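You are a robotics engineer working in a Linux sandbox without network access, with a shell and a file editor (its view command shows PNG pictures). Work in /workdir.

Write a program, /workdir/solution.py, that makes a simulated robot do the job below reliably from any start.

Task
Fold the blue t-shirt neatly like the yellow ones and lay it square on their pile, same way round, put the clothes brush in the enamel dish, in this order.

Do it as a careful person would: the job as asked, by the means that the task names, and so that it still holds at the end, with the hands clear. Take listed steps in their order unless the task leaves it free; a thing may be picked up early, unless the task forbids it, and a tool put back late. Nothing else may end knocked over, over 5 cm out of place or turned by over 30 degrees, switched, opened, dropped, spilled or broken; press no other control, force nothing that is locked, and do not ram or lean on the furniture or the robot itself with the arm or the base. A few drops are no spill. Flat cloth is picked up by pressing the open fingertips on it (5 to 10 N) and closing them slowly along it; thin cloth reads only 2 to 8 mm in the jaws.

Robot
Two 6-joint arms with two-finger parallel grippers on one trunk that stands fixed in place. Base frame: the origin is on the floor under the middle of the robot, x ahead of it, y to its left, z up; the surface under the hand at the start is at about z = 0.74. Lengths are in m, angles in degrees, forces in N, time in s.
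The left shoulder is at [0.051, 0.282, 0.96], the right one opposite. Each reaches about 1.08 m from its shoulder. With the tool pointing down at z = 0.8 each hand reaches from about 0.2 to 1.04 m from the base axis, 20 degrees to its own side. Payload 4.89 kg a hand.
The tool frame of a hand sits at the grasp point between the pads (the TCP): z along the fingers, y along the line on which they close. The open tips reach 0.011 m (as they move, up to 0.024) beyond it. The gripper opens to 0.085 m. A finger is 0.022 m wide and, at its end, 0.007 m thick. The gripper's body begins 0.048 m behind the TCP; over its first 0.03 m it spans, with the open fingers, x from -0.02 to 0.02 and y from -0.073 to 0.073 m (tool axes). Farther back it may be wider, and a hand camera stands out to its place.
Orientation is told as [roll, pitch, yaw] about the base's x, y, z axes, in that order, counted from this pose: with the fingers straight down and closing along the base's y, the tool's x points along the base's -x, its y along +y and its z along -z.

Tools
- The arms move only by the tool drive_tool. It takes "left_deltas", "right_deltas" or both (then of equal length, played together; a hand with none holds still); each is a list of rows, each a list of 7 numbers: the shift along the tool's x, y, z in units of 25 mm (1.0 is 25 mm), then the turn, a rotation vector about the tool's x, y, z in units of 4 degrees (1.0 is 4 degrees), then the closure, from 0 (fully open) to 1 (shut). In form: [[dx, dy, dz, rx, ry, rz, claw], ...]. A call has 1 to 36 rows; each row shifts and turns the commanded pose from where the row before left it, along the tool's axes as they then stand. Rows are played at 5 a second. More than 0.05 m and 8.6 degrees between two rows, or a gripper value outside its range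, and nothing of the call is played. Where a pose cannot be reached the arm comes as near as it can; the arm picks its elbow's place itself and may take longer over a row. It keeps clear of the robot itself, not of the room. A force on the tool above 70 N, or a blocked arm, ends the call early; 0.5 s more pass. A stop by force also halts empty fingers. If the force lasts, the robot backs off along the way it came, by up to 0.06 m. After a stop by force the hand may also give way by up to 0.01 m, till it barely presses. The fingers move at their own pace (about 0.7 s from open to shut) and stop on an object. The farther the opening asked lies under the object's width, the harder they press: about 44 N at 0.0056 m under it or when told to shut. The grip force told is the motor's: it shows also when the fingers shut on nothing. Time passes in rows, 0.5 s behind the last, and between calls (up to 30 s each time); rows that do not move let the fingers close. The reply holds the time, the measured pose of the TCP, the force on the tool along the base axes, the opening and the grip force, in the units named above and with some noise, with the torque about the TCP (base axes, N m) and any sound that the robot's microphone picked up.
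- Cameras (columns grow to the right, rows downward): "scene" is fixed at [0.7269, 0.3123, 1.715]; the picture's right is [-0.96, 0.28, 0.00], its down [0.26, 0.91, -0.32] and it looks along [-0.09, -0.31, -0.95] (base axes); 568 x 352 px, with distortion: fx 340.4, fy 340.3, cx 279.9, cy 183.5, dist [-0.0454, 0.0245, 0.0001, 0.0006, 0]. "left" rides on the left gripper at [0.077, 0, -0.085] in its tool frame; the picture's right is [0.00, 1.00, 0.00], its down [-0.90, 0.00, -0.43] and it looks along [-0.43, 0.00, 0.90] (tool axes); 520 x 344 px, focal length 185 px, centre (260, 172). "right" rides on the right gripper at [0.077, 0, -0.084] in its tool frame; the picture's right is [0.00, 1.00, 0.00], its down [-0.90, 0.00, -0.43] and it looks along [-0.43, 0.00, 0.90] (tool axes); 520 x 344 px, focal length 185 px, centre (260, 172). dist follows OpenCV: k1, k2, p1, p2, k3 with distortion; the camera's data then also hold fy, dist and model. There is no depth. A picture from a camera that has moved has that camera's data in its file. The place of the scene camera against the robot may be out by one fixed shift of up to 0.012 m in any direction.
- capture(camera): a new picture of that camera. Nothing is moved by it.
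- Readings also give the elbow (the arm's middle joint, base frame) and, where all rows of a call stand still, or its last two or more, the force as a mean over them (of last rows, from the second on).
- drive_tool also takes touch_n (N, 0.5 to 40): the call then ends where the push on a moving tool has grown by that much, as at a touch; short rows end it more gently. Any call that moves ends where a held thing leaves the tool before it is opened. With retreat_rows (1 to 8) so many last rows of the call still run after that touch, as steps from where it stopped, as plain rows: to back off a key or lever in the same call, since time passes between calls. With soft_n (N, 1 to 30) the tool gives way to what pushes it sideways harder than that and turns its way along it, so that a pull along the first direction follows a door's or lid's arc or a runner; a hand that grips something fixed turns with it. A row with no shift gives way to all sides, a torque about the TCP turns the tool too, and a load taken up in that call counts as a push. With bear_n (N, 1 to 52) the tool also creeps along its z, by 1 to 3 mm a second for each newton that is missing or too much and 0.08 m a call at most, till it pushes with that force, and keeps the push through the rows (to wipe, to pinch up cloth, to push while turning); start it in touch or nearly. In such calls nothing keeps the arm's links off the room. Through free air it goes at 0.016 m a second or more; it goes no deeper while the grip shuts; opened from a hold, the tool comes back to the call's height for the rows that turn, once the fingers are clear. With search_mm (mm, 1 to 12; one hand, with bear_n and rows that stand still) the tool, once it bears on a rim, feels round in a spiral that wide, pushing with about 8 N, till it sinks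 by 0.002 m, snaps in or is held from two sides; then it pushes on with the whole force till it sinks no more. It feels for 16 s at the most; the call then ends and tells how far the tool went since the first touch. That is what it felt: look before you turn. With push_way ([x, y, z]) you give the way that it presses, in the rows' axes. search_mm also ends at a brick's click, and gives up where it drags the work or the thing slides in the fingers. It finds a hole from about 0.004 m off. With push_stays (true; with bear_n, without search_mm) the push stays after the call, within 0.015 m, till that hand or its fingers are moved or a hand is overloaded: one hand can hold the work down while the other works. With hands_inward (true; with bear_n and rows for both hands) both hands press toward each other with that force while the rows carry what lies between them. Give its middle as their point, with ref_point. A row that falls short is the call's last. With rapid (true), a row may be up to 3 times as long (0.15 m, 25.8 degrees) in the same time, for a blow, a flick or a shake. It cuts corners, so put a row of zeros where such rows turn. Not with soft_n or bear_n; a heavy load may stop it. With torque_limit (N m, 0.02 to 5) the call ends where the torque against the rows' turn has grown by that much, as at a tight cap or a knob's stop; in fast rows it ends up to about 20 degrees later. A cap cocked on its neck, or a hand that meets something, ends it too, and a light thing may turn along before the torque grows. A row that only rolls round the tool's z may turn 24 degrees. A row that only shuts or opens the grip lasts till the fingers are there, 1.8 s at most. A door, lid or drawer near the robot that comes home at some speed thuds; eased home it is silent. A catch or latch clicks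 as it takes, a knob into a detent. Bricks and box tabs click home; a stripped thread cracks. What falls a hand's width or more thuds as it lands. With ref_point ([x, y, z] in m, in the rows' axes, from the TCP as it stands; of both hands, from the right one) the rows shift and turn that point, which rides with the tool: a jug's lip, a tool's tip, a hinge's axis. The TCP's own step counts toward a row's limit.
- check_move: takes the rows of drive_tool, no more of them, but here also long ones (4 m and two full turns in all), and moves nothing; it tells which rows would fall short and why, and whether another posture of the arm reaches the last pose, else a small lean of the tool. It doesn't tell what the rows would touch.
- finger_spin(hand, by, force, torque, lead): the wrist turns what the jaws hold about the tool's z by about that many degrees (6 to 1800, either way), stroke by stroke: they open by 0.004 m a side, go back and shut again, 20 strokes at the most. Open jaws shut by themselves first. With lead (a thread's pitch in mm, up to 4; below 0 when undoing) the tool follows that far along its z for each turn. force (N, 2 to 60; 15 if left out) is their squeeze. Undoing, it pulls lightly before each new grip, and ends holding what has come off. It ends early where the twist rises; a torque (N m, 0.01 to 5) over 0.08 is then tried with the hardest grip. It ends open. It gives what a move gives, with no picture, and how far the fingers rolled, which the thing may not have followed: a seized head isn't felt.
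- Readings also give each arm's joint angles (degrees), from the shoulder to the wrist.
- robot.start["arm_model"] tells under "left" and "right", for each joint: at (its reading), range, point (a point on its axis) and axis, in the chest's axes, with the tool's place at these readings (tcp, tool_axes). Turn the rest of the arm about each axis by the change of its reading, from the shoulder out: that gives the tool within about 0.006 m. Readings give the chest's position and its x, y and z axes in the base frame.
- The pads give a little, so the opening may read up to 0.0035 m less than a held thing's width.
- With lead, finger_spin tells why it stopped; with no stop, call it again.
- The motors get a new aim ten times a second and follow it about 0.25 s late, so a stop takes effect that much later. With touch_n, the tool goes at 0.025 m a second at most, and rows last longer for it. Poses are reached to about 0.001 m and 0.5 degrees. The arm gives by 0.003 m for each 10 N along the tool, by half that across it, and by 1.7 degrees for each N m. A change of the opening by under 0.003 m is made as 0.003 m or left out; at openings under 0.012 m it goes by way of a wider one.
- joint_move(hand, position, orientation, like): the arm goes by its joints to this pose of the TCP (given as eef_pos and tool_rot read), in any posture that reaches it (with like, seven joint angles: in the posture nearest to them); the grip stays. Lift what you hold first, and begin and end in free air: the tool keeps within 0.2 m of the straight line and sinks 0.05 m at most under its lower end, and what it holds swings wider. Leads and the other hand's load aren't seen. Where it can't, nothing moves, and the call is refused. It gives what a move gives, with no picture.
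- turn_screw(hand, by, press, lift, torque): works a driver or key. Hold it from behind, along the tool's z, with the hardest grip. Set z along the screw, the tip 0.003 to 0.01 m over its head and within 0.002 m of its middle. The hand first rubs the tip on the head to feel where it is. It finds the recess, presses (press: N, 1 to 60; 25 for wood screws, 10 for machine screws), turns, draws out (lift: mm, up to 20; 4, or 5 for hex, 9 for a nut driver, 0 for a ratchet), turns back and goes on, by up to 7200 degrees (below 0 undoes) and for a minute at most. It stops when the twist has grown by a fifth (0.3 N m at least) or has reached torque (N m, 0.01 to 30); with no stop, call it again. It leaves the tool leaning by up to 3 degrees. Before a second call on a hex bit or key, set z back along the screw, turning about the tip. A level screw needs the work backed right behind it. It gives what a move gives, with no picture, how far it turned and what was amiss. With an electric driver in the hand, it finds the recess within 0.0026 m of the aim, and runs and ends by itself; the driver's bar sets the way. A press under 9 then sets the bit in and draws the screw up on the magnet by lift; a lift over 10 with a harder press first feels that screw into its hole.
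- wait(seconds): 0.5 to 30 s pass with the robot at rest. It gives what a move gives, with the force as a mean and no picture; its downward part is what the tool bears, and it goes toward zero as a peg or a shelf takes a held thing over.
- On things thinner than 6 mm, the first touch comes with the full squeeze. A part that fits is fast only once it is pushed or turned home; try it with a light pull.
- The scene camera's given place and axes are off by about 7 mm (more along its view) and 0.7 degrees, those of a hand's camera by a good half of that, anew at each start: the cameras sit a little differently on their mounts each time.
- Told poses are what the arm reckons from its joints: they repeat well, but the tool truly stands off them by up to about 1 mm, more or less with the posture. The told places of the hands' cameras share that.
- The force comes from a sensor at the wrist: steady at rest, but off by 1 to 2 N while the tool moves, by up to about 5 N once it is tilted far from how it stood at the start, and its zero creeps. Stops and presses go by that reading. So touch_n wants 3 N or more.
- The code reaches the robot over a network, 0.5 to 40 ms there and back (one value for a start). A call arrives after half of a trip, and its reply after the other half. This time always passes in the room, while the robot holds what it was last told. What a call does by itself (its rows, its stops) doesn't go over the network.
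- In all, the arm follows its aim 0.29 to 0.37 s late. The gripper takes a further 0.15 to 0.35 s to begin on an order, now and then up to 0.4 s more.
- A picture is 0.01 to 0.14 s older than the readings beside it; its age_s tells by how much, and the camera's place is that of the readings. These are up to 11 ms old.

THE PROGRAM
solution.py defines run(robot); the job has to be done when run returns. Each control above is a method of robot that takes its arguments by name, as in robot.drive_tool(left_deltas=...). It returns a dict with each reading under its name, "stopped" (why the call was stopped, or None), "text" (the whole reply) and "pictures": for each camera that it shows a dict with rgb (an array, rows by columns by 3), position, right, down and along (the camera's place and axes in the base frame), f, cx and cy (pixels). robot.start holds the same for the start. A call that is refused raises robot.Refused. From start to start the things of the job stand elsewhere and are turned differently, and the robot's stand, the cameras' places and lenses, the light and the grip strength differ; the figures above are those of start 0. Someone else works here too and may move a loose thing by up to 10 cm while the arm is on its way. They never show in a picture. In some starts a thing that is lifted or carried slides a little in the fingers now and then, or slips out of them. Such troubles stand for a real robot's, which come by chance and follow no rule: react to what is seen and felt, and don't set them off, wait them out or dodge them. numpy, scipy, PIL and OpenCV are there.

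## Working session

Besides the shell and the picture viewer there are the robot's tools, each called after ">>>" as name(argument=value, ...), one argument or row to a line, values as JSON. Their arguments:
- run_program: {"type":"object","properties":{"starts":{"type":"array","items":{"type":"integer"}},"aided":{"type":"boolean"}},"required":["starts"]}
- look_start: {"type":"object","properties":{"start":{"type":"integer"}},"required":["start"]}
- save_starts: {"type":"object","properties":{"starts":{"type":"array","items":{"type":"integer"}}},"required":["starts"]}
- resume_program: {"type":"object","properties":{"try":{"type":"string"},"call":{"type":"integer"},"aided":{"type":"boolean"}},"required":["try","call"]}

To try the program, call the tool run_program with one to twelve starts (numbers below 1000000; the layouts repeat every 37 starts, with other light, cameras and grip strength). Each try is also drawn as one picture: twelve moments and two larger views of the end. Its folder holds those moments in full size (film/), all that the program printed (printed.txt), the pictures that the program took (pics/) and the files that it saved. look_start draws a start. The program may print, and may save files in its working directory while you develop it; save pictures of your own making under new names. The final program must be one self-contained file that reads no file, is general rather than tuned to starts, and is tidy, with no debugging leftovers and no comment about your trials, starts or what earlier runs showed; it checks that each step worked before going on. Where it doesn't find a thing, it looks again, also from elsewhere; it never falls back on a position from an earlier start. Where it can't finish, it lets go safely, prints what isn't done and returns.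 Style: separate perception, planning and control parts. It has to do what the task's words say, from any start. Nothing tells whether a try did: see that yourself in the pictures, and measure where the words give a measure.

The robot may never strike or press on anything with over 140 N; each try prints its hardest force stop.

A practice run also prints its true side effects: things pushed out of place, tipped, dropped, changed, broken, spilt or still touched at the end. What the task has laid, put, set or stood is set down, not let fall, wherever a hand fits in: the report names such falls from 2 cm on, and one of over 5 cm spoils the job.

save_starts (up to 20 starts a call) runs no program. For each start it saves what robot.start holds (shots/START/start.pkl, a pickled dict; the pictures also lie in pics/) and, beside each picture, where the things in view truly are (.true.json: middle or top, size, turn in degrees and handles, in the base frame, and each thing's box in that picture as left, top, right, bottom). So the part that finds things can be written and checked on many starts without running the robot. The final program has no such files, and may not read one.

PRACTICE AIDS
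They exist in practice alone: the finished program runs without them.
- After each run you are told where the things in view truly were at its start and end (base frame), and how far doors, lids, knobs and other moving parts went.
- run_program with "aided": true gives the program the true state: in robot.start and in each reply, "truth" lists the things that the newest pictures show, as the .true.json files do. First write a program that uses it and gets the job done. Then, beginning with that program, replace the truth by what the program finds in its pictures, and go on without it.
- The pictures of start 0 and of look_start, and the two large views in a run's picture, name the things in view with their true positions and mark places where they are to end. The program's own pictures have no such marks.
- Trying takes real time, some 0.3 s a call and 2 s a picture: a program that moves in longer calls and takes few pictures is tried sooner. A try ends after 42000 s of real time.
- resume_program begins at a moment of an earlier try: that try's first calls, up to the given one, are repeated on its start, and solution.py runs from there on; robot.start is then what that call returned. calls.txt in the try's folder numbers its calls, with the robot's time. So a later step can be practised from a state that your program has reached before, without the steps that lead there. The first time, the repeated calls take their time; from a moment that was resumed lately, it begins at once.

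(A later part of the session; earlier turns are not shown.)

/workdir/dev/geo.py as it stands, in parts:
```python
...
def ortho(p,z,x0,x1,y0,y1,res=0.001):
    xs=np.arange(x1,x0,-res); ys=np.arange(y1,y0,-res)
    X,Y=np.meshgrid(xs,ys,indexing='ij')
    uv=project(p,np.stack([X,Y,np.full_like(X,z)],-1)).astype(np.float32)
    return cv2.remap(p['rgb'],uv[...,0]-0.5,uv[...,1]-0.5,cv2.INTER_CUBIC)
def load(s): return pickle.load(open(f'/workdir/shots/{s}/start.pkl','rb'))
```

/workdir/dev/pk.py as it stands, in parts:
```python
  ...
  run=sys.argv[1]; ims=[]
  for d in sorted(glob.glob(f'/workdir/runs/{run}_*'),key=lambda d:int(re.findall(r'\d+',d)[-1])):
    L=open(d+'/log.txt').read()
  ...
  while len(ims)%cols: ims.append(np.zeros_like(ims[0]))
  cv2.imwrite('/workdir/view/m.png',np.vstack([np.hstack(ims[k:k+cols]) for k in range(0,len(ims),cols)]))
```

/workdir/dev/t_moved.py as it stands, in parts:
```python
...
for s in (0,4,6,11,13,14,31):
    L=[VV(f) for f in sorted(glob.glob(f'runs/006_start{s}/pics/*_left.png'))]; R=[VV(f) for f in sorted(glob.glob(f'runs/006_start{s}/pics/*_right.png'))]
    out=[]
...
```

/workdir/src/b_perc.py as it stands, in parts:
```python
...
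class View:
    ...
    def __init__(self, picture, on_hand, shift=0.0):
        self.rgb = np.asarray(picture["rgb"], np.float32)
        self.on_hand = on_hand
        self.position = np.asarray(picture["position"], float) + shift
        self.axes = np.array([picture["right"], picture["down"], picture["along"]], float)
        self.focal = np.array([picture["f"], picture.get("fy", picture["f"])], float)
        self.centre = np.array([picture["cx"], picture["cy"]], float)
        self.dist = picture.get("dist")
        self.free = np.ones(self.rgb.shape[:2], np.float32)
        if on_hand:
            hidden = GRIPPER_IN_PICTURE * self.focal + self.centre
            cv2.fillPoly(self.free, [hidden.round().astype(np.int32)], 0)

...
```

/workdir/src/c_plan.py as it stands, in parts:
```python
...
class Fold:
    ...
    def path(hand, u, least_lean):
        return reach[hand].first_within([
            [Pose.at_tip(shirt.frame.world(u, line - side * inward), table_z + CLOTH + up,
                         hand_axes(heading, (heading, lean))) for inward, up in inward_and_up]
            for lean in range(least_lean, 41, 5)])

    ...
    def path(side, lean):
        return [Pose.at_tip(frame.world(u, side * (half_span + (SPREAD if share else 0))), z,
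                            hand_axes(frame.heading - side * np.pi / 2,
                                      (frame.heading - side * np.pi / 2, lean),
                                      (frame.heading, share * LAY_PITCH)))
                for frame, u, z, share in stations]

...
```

```bash
cd /workdir && grep -h "has_moved.*True\|take_up.*False\|grip.*False\|Traceback\|short\|!!" runs/008_*/log.txt | grep -v "changed by as much" | cut -c1-250; for d in runs/008_*; do echo $d; grep "== look\|== brush\|== grip\|has_moved.*True" $d/log.txt | cut -c1-100; done | head -120
```

```text
== has_moved (call 11) False G(o=[0.5456 0.0915] hd=0.2 w=0.3297 l=0.4401 L=0.256 R=0.255 whole=True)
== has_moved (call 27) False G(o=[0.5445 0.1228] hd=0.7 w=0.2572 l=0.4361 L=0.217 R=0.132 whole=True)
== has_moved (call 41) False G(o=[0.5447 0.0881] hd=1.4 w=0.1902 l=0.4345 L=0.095 R=0.102 whole=True)
== has_moved (call 47) False G(o=[ 0.5445 -0.307 ] hd=3.0 w=0.1763 l=0.2182 L=0.090 R=0.091 whole=True)
== has_moved (call 77) False T(o=[ 0.895 -0.289] hd=0.0 True)
== has_moved (call 29) False G(o=[0.5463 0.1693] hd=-0.4 w=0.2562 l=0.4356 L=0.219 R=0.131 whole=True)
== has_moved (call 43) False G(o=[0.5456 0.1361] hd=-1.4 w=0.1863 l=0.4355 L=0.096 R=0.098 whole=True)
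== has_moved (call 49) False G(o=[ 0.5531 -0.2806] hd=6.9 w=0.1761 l=0.2172 L=0.091 R=0.092 whole=True)
#78 n=14 ['r'] t=116.0 rt=3081 r[0.8391, -0.0786, 0.8036] F[-0.4, 0.3, 0.1] w0.0079 g1.5 !! stopped in row 9 (right hand): the held thing left the tool; the commanded pose is now the measured one
== has_moved (call 89) False T(o=[ 0.9   -0.242] hd=90.0 True)
== has_moved (call 27) False G(o=[0.5465 0.173 ] hd=0.0 w=0.2520 l=0.4355 L=0.215 R=0.127 whole=True)
== has_moved (call 41) False G(o=[0.5504 0.1391] hd=-1.3 w=0.1705 l=0.4305 L=0.087 R=0.093 whole=True)
== has_moved (call 47) False G(o=[ 0.5576 -0.2338] hd=8.4 w=0.1756 l=0.2169 L=0.091 R=0.090 whole=True)
== has_moved (call 77) False T(o=[ 0.895 -0.24 ] hd=90.0 True)
== has_moved (call 11) False G(o=[0.5941 0.141 ] hd=0.0 w=0.3280 l=0.4379 L=0.255 R=0.255 whole=True)
== has_moved (call 25) False G(o=[0.595  0.1773] hd=0.5 w=0.2490 l=0.4330 L=0.210 R=0.128 whole=True)
== has_moved (call 41) False G(o=[0.5949 0.1346] hd=-0.2 w=0.1661 l=0.4329 L=0.091 R=0.084 whole=True)
== has_moved (call 47) False G(o=[ 0.6001 -0.2374] hd=5.3 w=0.1759 l=0.2176 L=0.091 R=0.091 whole=True)
== has_moved (call 77) False T(o=[ 0.946 -0.244] hd=90.0 True)
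== has_moved (call 49) False G(o=[ 0.5481 -0.1141] hd=-4.8 w=0.1763 l=0.2181 L=0.092 R=0.093 whole=True)
== has_moved (call 84) False T(o=[ 0.9  -0.14] hd=90.0 True)
== has_moved (call 25) False G(o=[0.5437 0.2684] hd=1.7 w=0.2529 l=0.4345 L=0.212 R=0.129 whole=True)
== has_moved (call 39) False G(o=[0.546  0.2309] hd=1.5 w=0.1745 l=0.4345 L=0.088 R=0.094 whole=True)
== has_moved (call 45) False G(o=[ 0.5508 -0.1176] hd=3.0 w=0.1759 l=0.2173 L=0.091 R=0.090 whole=True)
== has_moved (call 75) False T(o=[ 0.899 -0.14 ] hd=90.0 True)
== has_moved (call 11) False G(o=[0.5479 0.1355] hd=1.0 w=0.3282 l=0.4391 L=0.255 R=0.255 whole=True)
== has_moved (call 49) False G(o=[ 0.5532 -0.2451] hd=-6.5 w=0.1779 l=0.2178 L=0.092 R=0.093 whole=True)
#69 n=11 ['l'] t=111.3 rt=2700 l[0.7128, 0.2532, 0.8026] F[0.3, -0.3, -0.1] w0.0 g24.0 !! stopped in row 7 (left hand): the held thing left the tool; the commanded pose is now the measured one
== has_moved (call 92) False T(o=[ 0.9   -0.238] hd=90.0 True)
== has_moved (call 11) False G(o=[0.547 0.142] hd=-0.1 w=0.3296 l=0.4391 L=0.257 R=0.255 whole=True)
== has_moved (call 27) False G(o=[0.5447 0.1763] hd=-0.4 w=0.2549 l=0.4373 L=0.218 R=0.128 whole=True)
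== has_moved (call 41) False G(o=[0.5492 0.1432] hd=-0.5 w=0.1903 l=0.4351 L=0.095 R=0.099 whole=True)
== has_moved (call 47) False G(o=[ 0.5598 -0.2391] hd=5.1 w=0.1758 l=0.2177 L=0.091 R=0.091 whole=True)
== has_moved (call 77) False T(o=[ 0.9  -0.24] hd=90.0 True)
== has_moved (call 11) False G(o=[0.5467 0.1387] hd=-0.5 w=0.3295 l=0.4397 L=0.256 R=0.256 whole=True)
== has_moved (call 25) False G(o=[0.5488 0.1687] hd=0.6 w=0.2581 l=0.4363 L=0.216 R=0.133 whole=True)
== has_moved (call 39) False G(o=[0.5484 0.1305] hd=0.7 w=0.1817 l=0.4370 L=0.092 R=0.097 whole=True)
== has_moved (call 45) False G(o=[ 0.5506 -0.2388] hd=1.6 w=0.1750 l=0.2168 L=0.090 R=0.091 whole=True)
== has_moved (call 78) False T(o=[ 0.901 -0.237] hd=90.0 True)
== has_moved (call 49) False G(o=[ 0.5538 -0.2403] hd=7.1 w=0.1759 l=0.2168 L=0.091 R=0.090 whole=True)
== has_moved (call 82) False T(o=[ 0.895 -0.244] hd=0.0 True)
runs/008_start0
== look (call 4) G(o=[0.5456 0.0915] hd=0.2 w=0.3297 l=0.4401 L=0.256 R=0.255 whole=True) G(o=[ 0.54
== has_moved (call 11) False G(o=[0.5456 0.0915] hd=0.2 w=0.3297 l=0.4401 L=0.256 R=0.255 whole=True
== look (call 23) G(o=[0.5445 0.1228] hd=0.7 w=0.2572 l=0.4361 L=0.217 R=0.132 whole=True) G(o=[ 0.5
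== has_moved (call 27) False G(o=[0.5445 0.1228] hd=0.7 w=0.2572 l=0.4361 L=0.217 R=0.132 whole=True
== look (call 37) G(o=[0.5447 0.0881] hd=1.4 w=0.1902 l=0.4345 L=0.095 R=0.102 whole=True) G(o=[ 0.5
== has_moved (call 41) False G(o=[0.5447 0.0881] hd=1.4 w=0.1902 l=0.4345 L=0.095 R=0.102 whole=True
== has_moved (call 47) False G(o=[ 0.5445 -0.307 ] hd=3.0 w=0.1763 l=0.2182 L=0.090 R=0.091 whole=Tr
== brush (call 58) T(o=[0.6785 0.3318] hd=147.4 True)
== grip (call 63) True T(o=[0.6785 0.3323] hd=147.4 True)
== brush (call 70) T(o=[0.6768 0.052 ] hd=-3.0 True)
== grip (call 75) True T(o=[0.6765 0.0515] hd=-3.4 True)
== has_moved (call 77) False T(o=[ 0.895 -0.289] hd=0.0 True)
== brush (call 82) T(o=[ 0.898 -0.288] hd=0.0 True)
runs/008_start1
== look (call 8) G(o=[0.549  0.1395] hd=-0.5 w=0.3272 l=0.4365 L=0.253 R=0.255 whole=False) G(o=[ 0.
== look (call 25) G(o=[0.5463 0.1693] hd=-0.4 w=0.2562 l=0.4356 L=0.219 R=0.131 whole=True) G(o=[ 0.
== has_moved (call 29) False G(o=[0.5463 0.1693] hd=-0.4 w=0.2562 l=0.4356 L=0.219 R=0.131 whole=Tru
== look (call 39) G(o=[0.5456 0.1361] hd=-1.4 w=0.1863 l=0.4355 L=0.096 R=0.098 whole=True) G(o=[ 0.
== has_moved (call 43) False G(o=[0.5456 0.1361] hd=-1.4 w=0.1863 l=0.4355 L=0.096 R=0.098 whole=Tru
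== has_moved (call 49) False G(o=[ 0.5531 -0.2806] hd=6.9 w=0.1761 l=0.2172 L=0.091 R=0.092 whole=Tr
== brush (call 60) T(o=[0.6185 0.4065] hd=16.1 True)
== grip (call 65) True T(o=[0.6163 0.4065] hd=15.7 True)
== brush (call 72) T(o=[0.68  0.099] hd=0.4 True)
== grip (call 77) True T(o=[0.68   0.0993] hd=0.0 True)
== brush (call 82) T(o=[ 0.7733 -0.0145] hd=-3.9 True)
== grip (call 87) True T(o=[ 0.7718 -0.0125] hd=-4.3 True)
== has_moved (call 89) False T(o=[ 0.9   -0.242] hd=90.0 True)
== brush (call 94) T(o=[ 0.9038 -0.244 ] hd=0.0 True)
runs/008_start11
== look (call 4) G(o=[0.551 0.139] hd=0.0 w=0.3280 l=0.4330 L=0.253 R=0.255 whole=False) G(o=[ 0.557
== look (call 23) G(o=[0.5465 0.173 ] hd=0.0 w=0.2520 l=0.4355 L=0.215 R=0.127 whole=True) G(o=[ 0.5
== has_moved (call 27) False G(o=[0.5465 0.173 ] hd=0.0 w=0.2520 l=0.4355 L=0.215 R=0.127 whole=True
== look (call 37) G(o=[0.5504 0.1391] hd=-1.3 w=0.1705 l=0.4305 L=0.087 R=0.093 whole=True) G(o=[ 0.
== has_moved (call 41) False G(o=[0.5504 0.1391] hd=-1.3 w=0.1705 l=0.4305 L=0.087 R=0.093 whole=Tru
== has_moved (call 47) False G(o=[ 0.5576 -0.2338] hd=8.4 w=0.1756 l=0.2169 L=0.091 R=0.090 whole=Tr
== brush (call 58) T(o=[0.656 0.487] hd=9.1 True)
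== grip (call 63) True T(o=[0.6545 0.4868] hd=8.7 True)
== brush (call 70) T(o=[0.6818 0.0993] hd=-1.3 True)
== grip (call 75) True T(o=[0.6818 0.0988] hd=-1.3 True)
== has_moved (call 77) False T(o=[ 0.895 -0.24 ] hd=90.0 True)
== brush (call 82) T(o=[ 0.898 -0.238] hd=0.0 True)
runs/008_start19
== look (call 4) G(o=[0.5941 0.141 ] hd=0.0 w=0.3280 l=0.4379 L=0.255 R=0.255 whole=True) G(o=[ 0.60
== has_moved (call 11) False G(o=[0.5941 0.141 ] hd=0.0 w=0.3280 l=0.4379 L=0.255 R=0.255 whole=True
== look (call 21) G(o=[0.595  0.1773] hd=0.5 w=0.2490 l=0.4330 L=0.210 R=0.128 whole=True) G(o=[ 0.6
== has_moved (call 25) False G(o=[0.595  0.1773] hd=0.5 w=0.2490 l=0.4330 L=0.210 R=0.128 whole=True
== look (call 37) G(o=[0.5949 0.1346] hd=-0.2 w=0.1661 l=0.4329 L=0.091 R=0.084 whole=True) G(o=[ 0.
== has_moved (call 41) False G(o=[0.5949 0.1346] hd=-0.2 w=0.1661 l=0.4329 L=0.091 R=0.084 whole=Tru
== has_moved (call 47) False G(o=[ 0.6001 -0.2374] hd=5.3 w=0.1759 l=0.2176 L=0.091 R=0.091 whole=Tr
== brush (call 58) T(o=[0.772  0.3853] hd=9.6 True)
== grip (call 63) True T(o=[0.7693 0.3843] hd=12.6 True)
== brush (call 70) T(o=[0.7293 0.1   ] hd=0.4 True)
== grip (call 75) True T(o=[0.729  0.1013] hd=-0.9 True)
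== has_moved (call 77) False T(o=[ 0.946 -0.244] hd=90.0 True)
== brush (call 82) T(o=[ 0.946 -0.246] hd=0.0 True)
runs/008_start2
== look (call 4) G(o=[0.553 0.241] hd=0.0 w=0.3280 l=0.4306 L=0.253 R=0.255 whole=False) G(o=[ 0.548
== look (call 23) G(o=[0.549  0.2754] hd=-0.4 w=0.2570 l=0.4327 L=0.219 R=0.130 whole=False) G(o=[ 0
== look (call 39) G(o=[0.545  0.2415] hd=-0.7 w=0.1870 l=0.4355 L=0.095 R=0.095 whole=False) G(o=[ 0
== has_moved (call 49) False G(o=[ 0.5481 -0.1141] hd=-4.8 w=0.1763 l=0.2181 L=0.092 R=0.093 whole=T
== brush (call 63) T(o=[0.6665 0.589 ] hd=100.0 True)
== grip (call 70) True T(o=[0.6865 0.652 ] hd=98.7 True)
== brush (call 77) T(o=[0.684 0.2  ] hd=0.0 True)
== grip (call 82) True T(o=[0.6853 0.2005] hd=-1.7 True)
== has_moved (call 84) False T(o=[ 0.9  -0.14] hd=90.0 True)
== brush (call 89) T(o=[ 0.9   -0.142] hd=0.0 True)
runs/008_start25
== look (call 4) G(o=[0.5443 0.2359] hd=0.9 w=0.3284 l=0.4370 L=0.253 R=0.255 whole=False) G(o=[ 0.5
== look (call 21) G(o=[0.5437 0.2684] hd=1.7 w=0.2529 l=0.4345 L=0.212 R=0.129 whole=True) G(o=[ 0.5
== has_moved (call 25) False G(o=[0.5437 0.2684] hd=1.7 w=0.2529 l=0.4345 L=0.212 R=0.129 whole=True
== look (call 35) G(o=[0.546  0.2309] hd=1.5 w=0.1745 l=0.4345 L=0.088 R=0.094 whole=True) G(o=[ 0.5
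== has_moved (call 39) False G(o=[0.546  0.2309] hd=1.5 w=0.1745 l=0.4345 L=0.088 R=0.094 whole=True
== has_moved (call 45) False G(o=[ 0.5508 -0.1176] hd=3.0 w=0.1759 l=0.2173 L=0.091 R=0.090 whole=Tr
== brush (call 56) T(o=[0.7183 0.4638] hd=7.7 True)
== grip (call 61) True T(o=[0.7173 0.463 ] hd=5.2 True)
== brush (call 68) T(o=[0.6775 0.1975] hd=-0.9 True)
== grip (call 73) True T(o=[0.678  0.1978] hd=0.4 True)
== has_moved (call 75) False T(o=[ 0.899 -0.14 ] hd=90.0 True)
== brush (call 80) T(o=[ 0.902 -0.14 ] hd=0.0 True)
runs/008_start31
== look (call 4) G(o=[0.5479 0.1355] hd=1.0 w=0.3282 l=0.4391 L=0.255 R=0.255 whole=True) G(o=[ 0.55
== has_moved (call 11) False G(o=[0.5479 0.1355] hd=1.0 w=0.3282 l=0.4391 L=0.255 R=0.255 whole=True
== look (call 23) G(o=[0.549  0.1632] hd=2.2 w=0.2635 l=0.4359 L=0.214 R=0.136 whole=False) G(o=[ 0.
== look (call 39) G(o=[0.5529 0.1229] hd=4.0 w=0.1888 l=0.4356 L=0.096 R=0.105 whole=False) G(o=[ 0.
== has_moved (call 49) False G(o=[ 0.5532 -0.2451] hd=-6.5 w=0.1779 l=0.2178 L=0.092 R=0.093 whole=T
== brush (call 63) T(o=[0.7503 0.411 ] hd=154.7 True)
== grip (call 68) True T(o=[0.7498 0.412 ] hd=153.0 True)
== brush (call 73) T(o=[0.7295 0.3383] hd=162.1 True)
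== grip (call 78) True T(o=[0.7293 0.34  ] hd=161.4 True)
== brush (call 85) T(o=[0.6785 0.0988] hd=-1.7 True)
== grip (call 90) True T(o=[0.678 0.099] hd=-1.3 True)
== has_moved (call 92) False T(o=[ 0.9   -0.238] hd=90.0 True)
== brush (call 97) T(o=[ 0.902 -0.236] hd=0.0 True)
runs/008_start7
== look (call 4) G(o=[0.547 0.142] hd=-0.1 w=0.3296 l=0.4391 L=0.257 R=0.255 whole=True) G(o=[ 0.559
== has_moved (call 11) False G(o=[0.547 0.142] hd=-0.1 w=0.3296 l=0.4391 L=0.257 R=0.255 whole=True)
== look (call 23) G(o=[0.5447 0.1763] hd=-0.4 w=0.2549 l=0.4373 L=0.218 R=0.128 whole=True) G(o=[ 0.
== has_moved (call 27) False G(o=[0.5447 0.1763] hd=-0.4 w=0.2549 l=0.4373 L=0.218 R=0.128 whole=Tru
== look (call 37) G(o=[0.5492 0.1432] hd=-0.5 w=0.1903 l=0.4351 L=0.095 R=0.099 whole=True) G(o=[ 0.
== has_moved (call 41) False G(o=[0.5492 0.1432] hd=-0.5 w=0.1903 l=0.4351 L=0.095 R=0.099 whole=Tru
== has_moved (call 47) False G(o=[ 0.5598 -0.2391] hd=5.1 w=0.1758 l=0.2177 L=0.091 R=0.091 whole=Tr
== brush (call 58) T(o=[0.7598 0.434 ] hd=117.0 True)
== grip (call 63) True T(o=[0.7595 0.435 ] hd=121.7 True)
== brush (call 70) T(o=[0.676 0.102] hd=0.0 True)
== grip (call 75) True T(o=[0.676  0.1018] hd=0.4 True)
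== has_moved (call 77) False T(o=[ 0.9  -0.24] hd=90.0 True)
== brush (call 82) T(o=[ 0.902 -0.24 ] hd=0.0 True)
runs/008_start8
== look (call 4) G(o=[0.5467 0.1387] hd=-0.5 w=0.3295 l=0.4397 L=0.256 R=0.256 whole=True) G(o=[ 0.5
== has_moved (call 11) False G(o=[0.5467 0.1387] hd=-0.5 w=0.3295 l=0.4397 L=0.256 R=0.256 whole=Tru
== look (call 21) G(o=[0.5488 0.1687] hd=0.6 w=0.2581 l=0.4363 L=0.216 R=0.133 whole=True) G(o=[ 0.5
== has_moved (call 25) False G(o=[0.5488 0.1687] hd=0.6 w=0.2581 l=0.4363 L=0.216 R=0.133 whole=True
== look (call 35) G(o=[0.5484 0.1305] hd=0.7 w=0.1817 l=0.4370 L=0.092 R=0.097 whole=True) G(o=[ 0.5
== has_moved (call 39) False G(o=[0.5484 0.1305] hd=0.7 w=0.1817 l=0.4370 L=0.092 R=0.097 whole=True
== has_moved (call 45) False G(o=[ 0.5506 -0.2388] hd=1.6 w=0.1750 l=0.2168 L=0.090 R=0.091 whole=Tr
== brush (call 59) T(o=[0.6738 0.3745] hd=125.2 True)
== grip (call 64) True T(o=[0.6735 0.3763] hd=125.3 True)
== brush (call 71) T(o=[0.6783 0.1   ] hd=0.0 True)
== grip (call 76) True T(o=[0.678 0.099] hd=1.7 True)
```

```bash
cd /workdir && for s in 0 2 4 6 11 13 14 31; do echo start $s; grep -h "truth" runs/006_start$s/log.txt | grep -i "own_corners" | head -4 | python3 -c "
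import sys,ast,re,numpy as np
for l in sys.stdin:
    t=ast.literal_eval(l[l.index('{'):])
    n=np.array(t['neck']); oc=(np.array(t['own_corners'])-n)*1e3; c=(np.array(t['corners'])-n)*1e3
    if abs(oc[2,1])>240 and abs(oc[3,1])>240: continue
    f=lambda a:' '.join('(%4d %4d %3d)'%tuple(p) for p in a)
    print('  ',n[:2],t['top_z'],f(oc),'|',f(c))
" | head -2; done
```

```text
start 0
   [0.981 0.087] 0.765 (-433  166   0) (-433 -119   1) ( -82 -207   1) ( -88  252   0) | ( -88  252   0) (-433  166   0) (-433 -119   1) ( -82 -207   1)
   [0.973 0.137] 0.902 (-429  124 -65) (-427   -2  29) ( -78  -14 -58) ( -80  200 -64) | ( -90  206 -64) (-429  124 -65) (-424  -11  50) (  17    5 -52)
start 2
   [0.98  0.239] 0.767 (-433  167   0) (-432 -115   1) ( -82 -210   1) ( -87  252   0) | ( -87  252   0) (-433  167   0) (-432 -115   1) ( -82 -210   1)
   [0.978 0.241] 0.848 (-431  165 -11) (-432  -26  22) ( -82  -94 -12) ( -85  250 -11) | ( -95  257 -10) (-431  165 -11) (-431  -31  33) (  14   -6  53)
start 4
   [1.031 0.141] 0.766 (-433  164   0) (-432 -123   0) ( -80 -211   0) ( -88  249   0) | ( -88  249   0) (-433  164   0) (-432 -123   0) ( -80 -211   0)
   [1.028 0.193] 0.904 (-431  112 -66) (-433  -19  36) ( -83  -24 -58) ( -86  197 -66) | ( -95  205 -65) (-431  112 -66) (-433  -21  48) (  18    7 -52)
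start 6
   [0.981 0.088] 0.766 (-433  166   0) (-433 -111   2) ( -80 -201   1) ( -87  251   0) | ( -87  251   0) (-433  166   0) (-433 -111   2) ( -80 -201   1)
   [0.976 0.137] 0.902 (-429  123 -62) (-429   -5  32) ( -77  -23 -50) ( -81  202 -62) | ( -91  208 -61) (-429  123 -62) (-429   -9  43) (  18    7 -52)
start 11
   [0.98  0.139] 0.766 (-433  165   0) (-433 -120   1) ( -80 -208   1) ( -87  251   0) | ( -87  251   0) (-433  165   0) (-433 -120   1) ( -80 -208   1)
   [0.975 0.192] 0.903 (-430  117 -62) (-431  -13  35) ( -80  -28 -53) ( -82  197 -61) | ( -92  205 -61) (-430  117 -62) (-430  -17  47) (  17    3 -52)
start 13
   [0.98  0.191] 0.765 (-434  163   0) (-433 -122   2) ( -81 -210   1) ( -88  251   0) | ( -88  251   0) (-434  163   0) (-433 -122   2) ( -81 -210   1)
   [0.978 0.241] 0.9 (-432  114 -63) (-430   -6  26) ( -81  -15 -58) ( -86  201 -62) | ( -96  209 -62) (-432  114 -63) (-429  -11  36) (  17    9 -52)
start 14
   [0.98  0.082] 0.764 (-430  170   0) (-431 -115   3) ( -80 -203   1) ( -83  253   0) | ( -83  253   0) (-430  170   0) (-431 -115   3) ( -80 -203   1)
   [0.976 0.143] 0.904 (-427  111 -69) (-433  -14  33) ( -85  -19 -59) ( -79  192 -69) | ( -89  199 -68) (-427  111 -69) (-432  -18  45) (  19    2 -48)
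start 31
   [0.98  0.134] 0.763 (-433  166   0) (-431 -128   3) ( -80 -216   1) ( -86  252   0) | ( -86  252   0) (-433  166   0) (-431 -128   3) ( -80 -216   1)
   [0.974 0.192] 0.904 (-428  114 -64) (-430  -21  33) ( -82  -24 -57) ( -80  193 -64) | ( -90  200 -63) (-428  114 -64) (-430  -22  45) (  17    2 -46)
```

```bash
cd /workdir && cat > dev/strip.py <<'E'
import sys,cv2,numpy as np,glob,re,json
sys.path.insert(0,'dev'); from geo import *; from pk import pic
# strip.py RUN [k]: ortho of the left look picture number k (-1 = the strip)
run=sys.argv[1]; k=int(sys.argv[2]) if len(sys.argv)>2 else -1; ims=[]
for d in sorted(glob.glob(f'/workdir/runs/{run}_*'),key=lambda d:int(re.findall(r'\d+',d)[-1])):
    L=open(d+'/log.txt').read()
    m=re.findall(r'== look \(call \d+\) G\(o=\[\s*(\S+)\s+(\S+)\s*\] hd=(\S+)',L)
    ox,oy,hd=map(float,m[k])
    fs=[f for f in sorted(glob.glob(d+'/pics/*_left.png'))[1:] if json.load(open(f[:-4]+'.json'))['position'][2]>1.18]
    o=ortho(pic(fs[k]),0.748,ox-.03,ox+.47,oy-.13,oy+.13,0.001)
    o=np.clip(o*(130/np.median(o[150:350,80:180,0])),0,255).astype(np.uint8) if 0 else o
    cv2.putText(o,d.split('start')[-1],(4,20),0,0.7,(0,255,255),2); ims.append(o[:500,:260])
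cols=6
while len(ims)%cols: ims.append(np.zeros_like(ims[0]))
cv2.imwrite('/workdir/view/m.png',np.vstack([np.hstack(ims[k:k+cols]) for k in range(0,len(ims),cols)]))
E
python3 dev/strip.py 008
```

```text
(no output)
```

View /workdir/view/m.png

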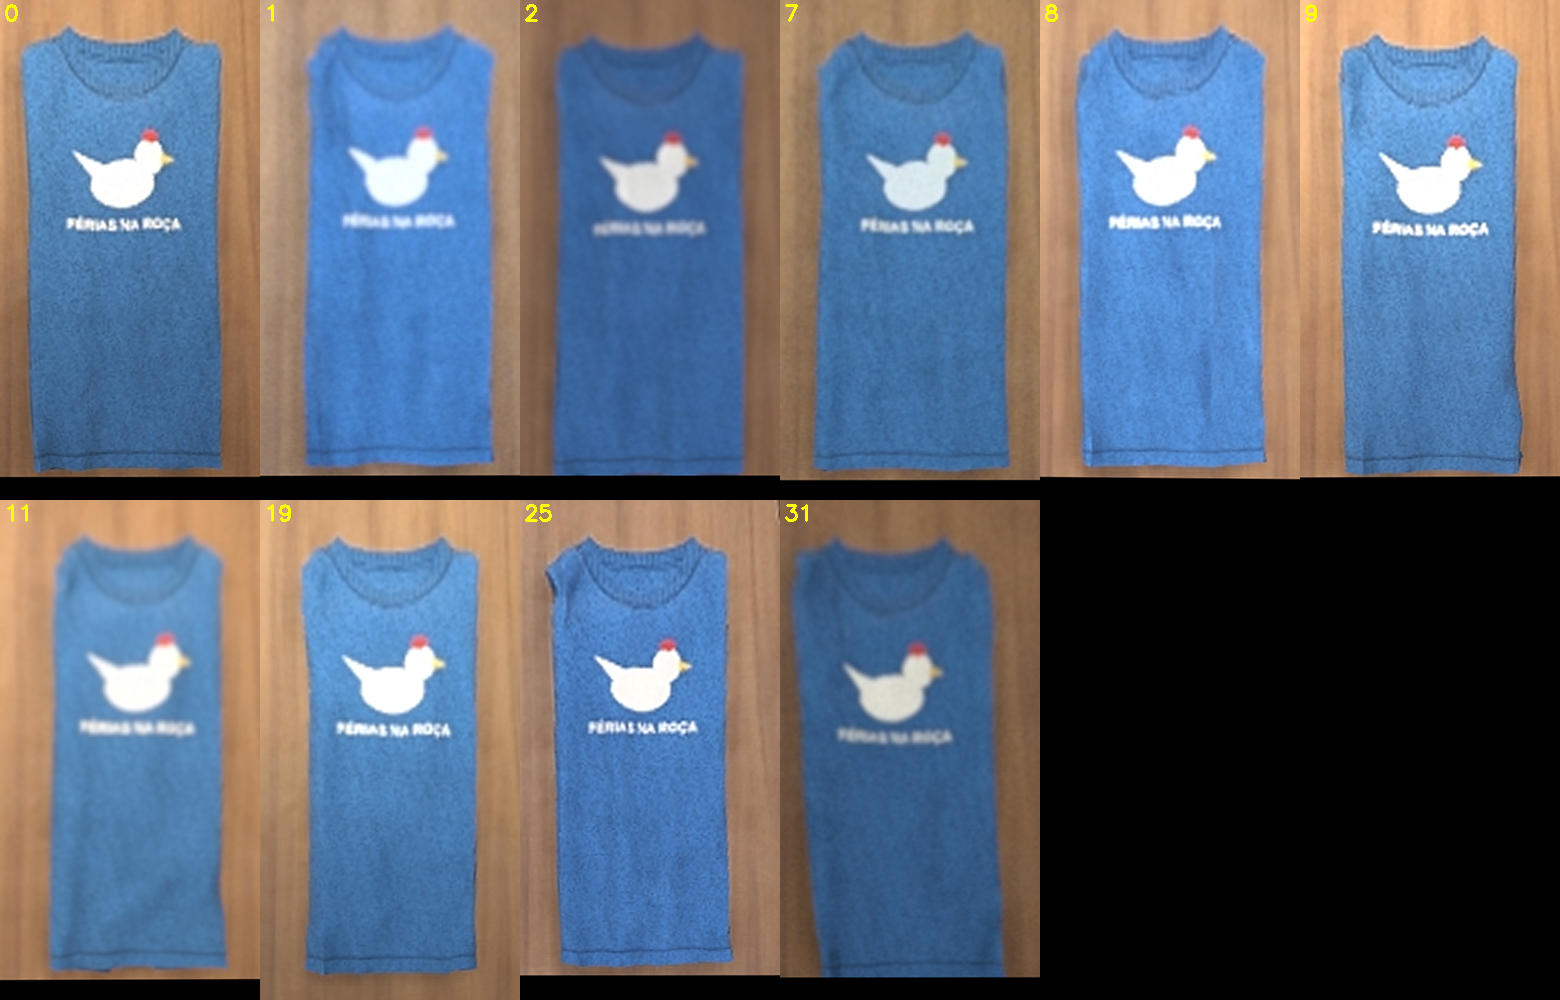

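```bash
cd /workdir && for s in 0 2 4 6 13 14; do echo start $s; grep -h "truth" runs/006_start$s/log.txt | grep -i "own_corners" | python3 -c "
import sys,ast,re,numpy as np
for l in sys.stdin:
    t=ast.literal_eval(l[l.index('{'):])
    n=np.array(t['neck']); oc=(np.array(t['own_corners'])-n)*1e3; c=(np.array(t['corners'])-n)*1e3
    if oc[2,1]<-150 or t['top_z']>.78 : continue
    f=lambda a:' '.join('(%4d %4d %3d)'%tuple(p) for p in a)
    print('  ',n[:2],t['top_z'],f(oc),'|',f(c))
" | uniq | head -4; done
```

```text
start 0
   [0.971 0.089] 0.773 (-428  163  -8) (-422  -37  -9) ( -88   30  -9) ( -79  248  -7) | ( -79  248  -7) (-428  163  -8) (-420  -82  -6) (   3  -67  -3)
   [0.972 0.09 ] 0.76 (-429  161  -9) (-423  -37 -10) ( -89   28 -10) ( -81  247  -9) | ( -81  247  -9) (-429  161  -9) (-422  -98   3) (  -9  -90   8)
   [0.975 0.089] 0.762 (-429  118  -4) (-425  -34  -4) ( -92   28  -5) ( -75  205  -4) | ( -75  205  -4) (-429  118  -4) (-425  -95   9) ( -11  -93   9)
   [0.972 0.092] 0.775 (-426   34   0) (-421  -37  -1) ( -92   27  -1) ( -78   -3   8) | (  -2   73  18) (-427   70   0) (-422 -100   9) (  -8  -96  11)
start 2
start 4
   [1.026 0.134] 0.773 (-429  172   0) (-427  -48  -1) ( -95   31  -1) ( -82  254   0) | ( -82  254   0) (-429  172   0) (-430  -81  13) (  14  -54   2)
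   [1.026 0.134] 0.761 (-429  172   0) (-427  -48  -1) ( -95   31  -1) ( -82  254   0) | ( -82  254   0) (-429  172   0) (-430  -94   3) ( -15  -92  17)
   [1.029 0.136] 0.766 (-428  127   0) (-428  -50  -1) ( -98   28   2) ( -76  208   1) | ( -76  208   1) (-428  127   0) (-429  -96   2) ( -16  -93  14)
   [1.023 0.141] 0.773 (-425   29  -3) (-422  -49  -4) ( -96   25  -1) ( -78   -4   6) | (  17   50   2) (-425   69   5) (-423 -100   7) ( -12  -91  14)
start 6
   [0.974 0.085] 0.776 (-427  172   0) (-424  -44  -1) ( -81   32  -1) ( -79  254   0) | ( -79  254   0) (-427  172   0) (-424  -76   3) (  15  -51   3)
   [0.974 0.085] 0.765 (-427  172   0) (-423  -44   0) ( -81   32  -1) ( -79  254   0) | ( -79  254   0) (-427  172   0) (-421  -96  10) ( -18  -91   1)
   [0.975 0.086] 0.766 (-427  117   0) (-424  -44   0) ( -82   32  -1) ( -72  200   0) | ( -72  200   0) (-427  117   0) (-422  -96  11) ( -19  -92   1)
   [0.972 0.096] 0.777 (-425   35  -1) (-420  -53  -1) ( -82   24  -1) ( -78  -10   3) | (  18   48   6) (-425   69   2) (-418 -108   5) ( -16 -100   2)
start 13
   [0.976 0.153] 0.772 (-433  163   0) (-428  -34  -1) ( -85   38  -1) ( -87  252   0) | ( -87  252   0) (-433  163   0) (-426  -80   0) (   0  -71   6)
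   [0.976 0.153] 0.759 (-433  163   0) (-428  -33  -1) ( -85   38  -1) ( -87  252   0) | ( -87  252   0) (-433  163   0) (-426  -95  10) ( -13  -95  16)
   [0.977 0.153] 0.764 (-433  120   0) (-428  -32  -1) ( -86   36  -1) ( -80  211   0) | ( -80  211   0) (-433  120   0) (-426  -95  10) ( -13  -96  13)
   [0.977 0.156] 0.771 (-434   38   0) (-427  -35   0) ( -88   35  -1) ( -91  -33   3) | (  -2   69  19) (-433   73   2) (-425 -100   8) ( -10  -99   6)
start 14
   [0.978 0.08 ] 0.772 (-429  174   0) (-431  -49  -1) ( -94   40  -1) ( -80  255   0) | ( -80  255   0) (-429  174   0) (-431  -82   2) (  13  -53   4)
   [0.977 0.08 ] 0.762 (-428  174   0) (-430  -48   0) ( -94   40  -1) ( -79  254   0) | ( -79  254   0) (-428  174   0) (-429  -92  20) ( -17  -91  14)
   [0.979 0.078] 0.766 (-428  131   0) (-431  -45   0) ( -96   43  -1) ( -73  213   4) | ( -73  213   4) (-428  131   0) (-430  -88  21) ( -19  -91  10)
   [0.976 0.081] 0.769 (-426   47   0) (-427  -48   0) ( -97   44  -1) ( -82   -5   3) | (   2   68  11) (-427   81  10) (-425  -99  13) ( -16  -93  10)
```

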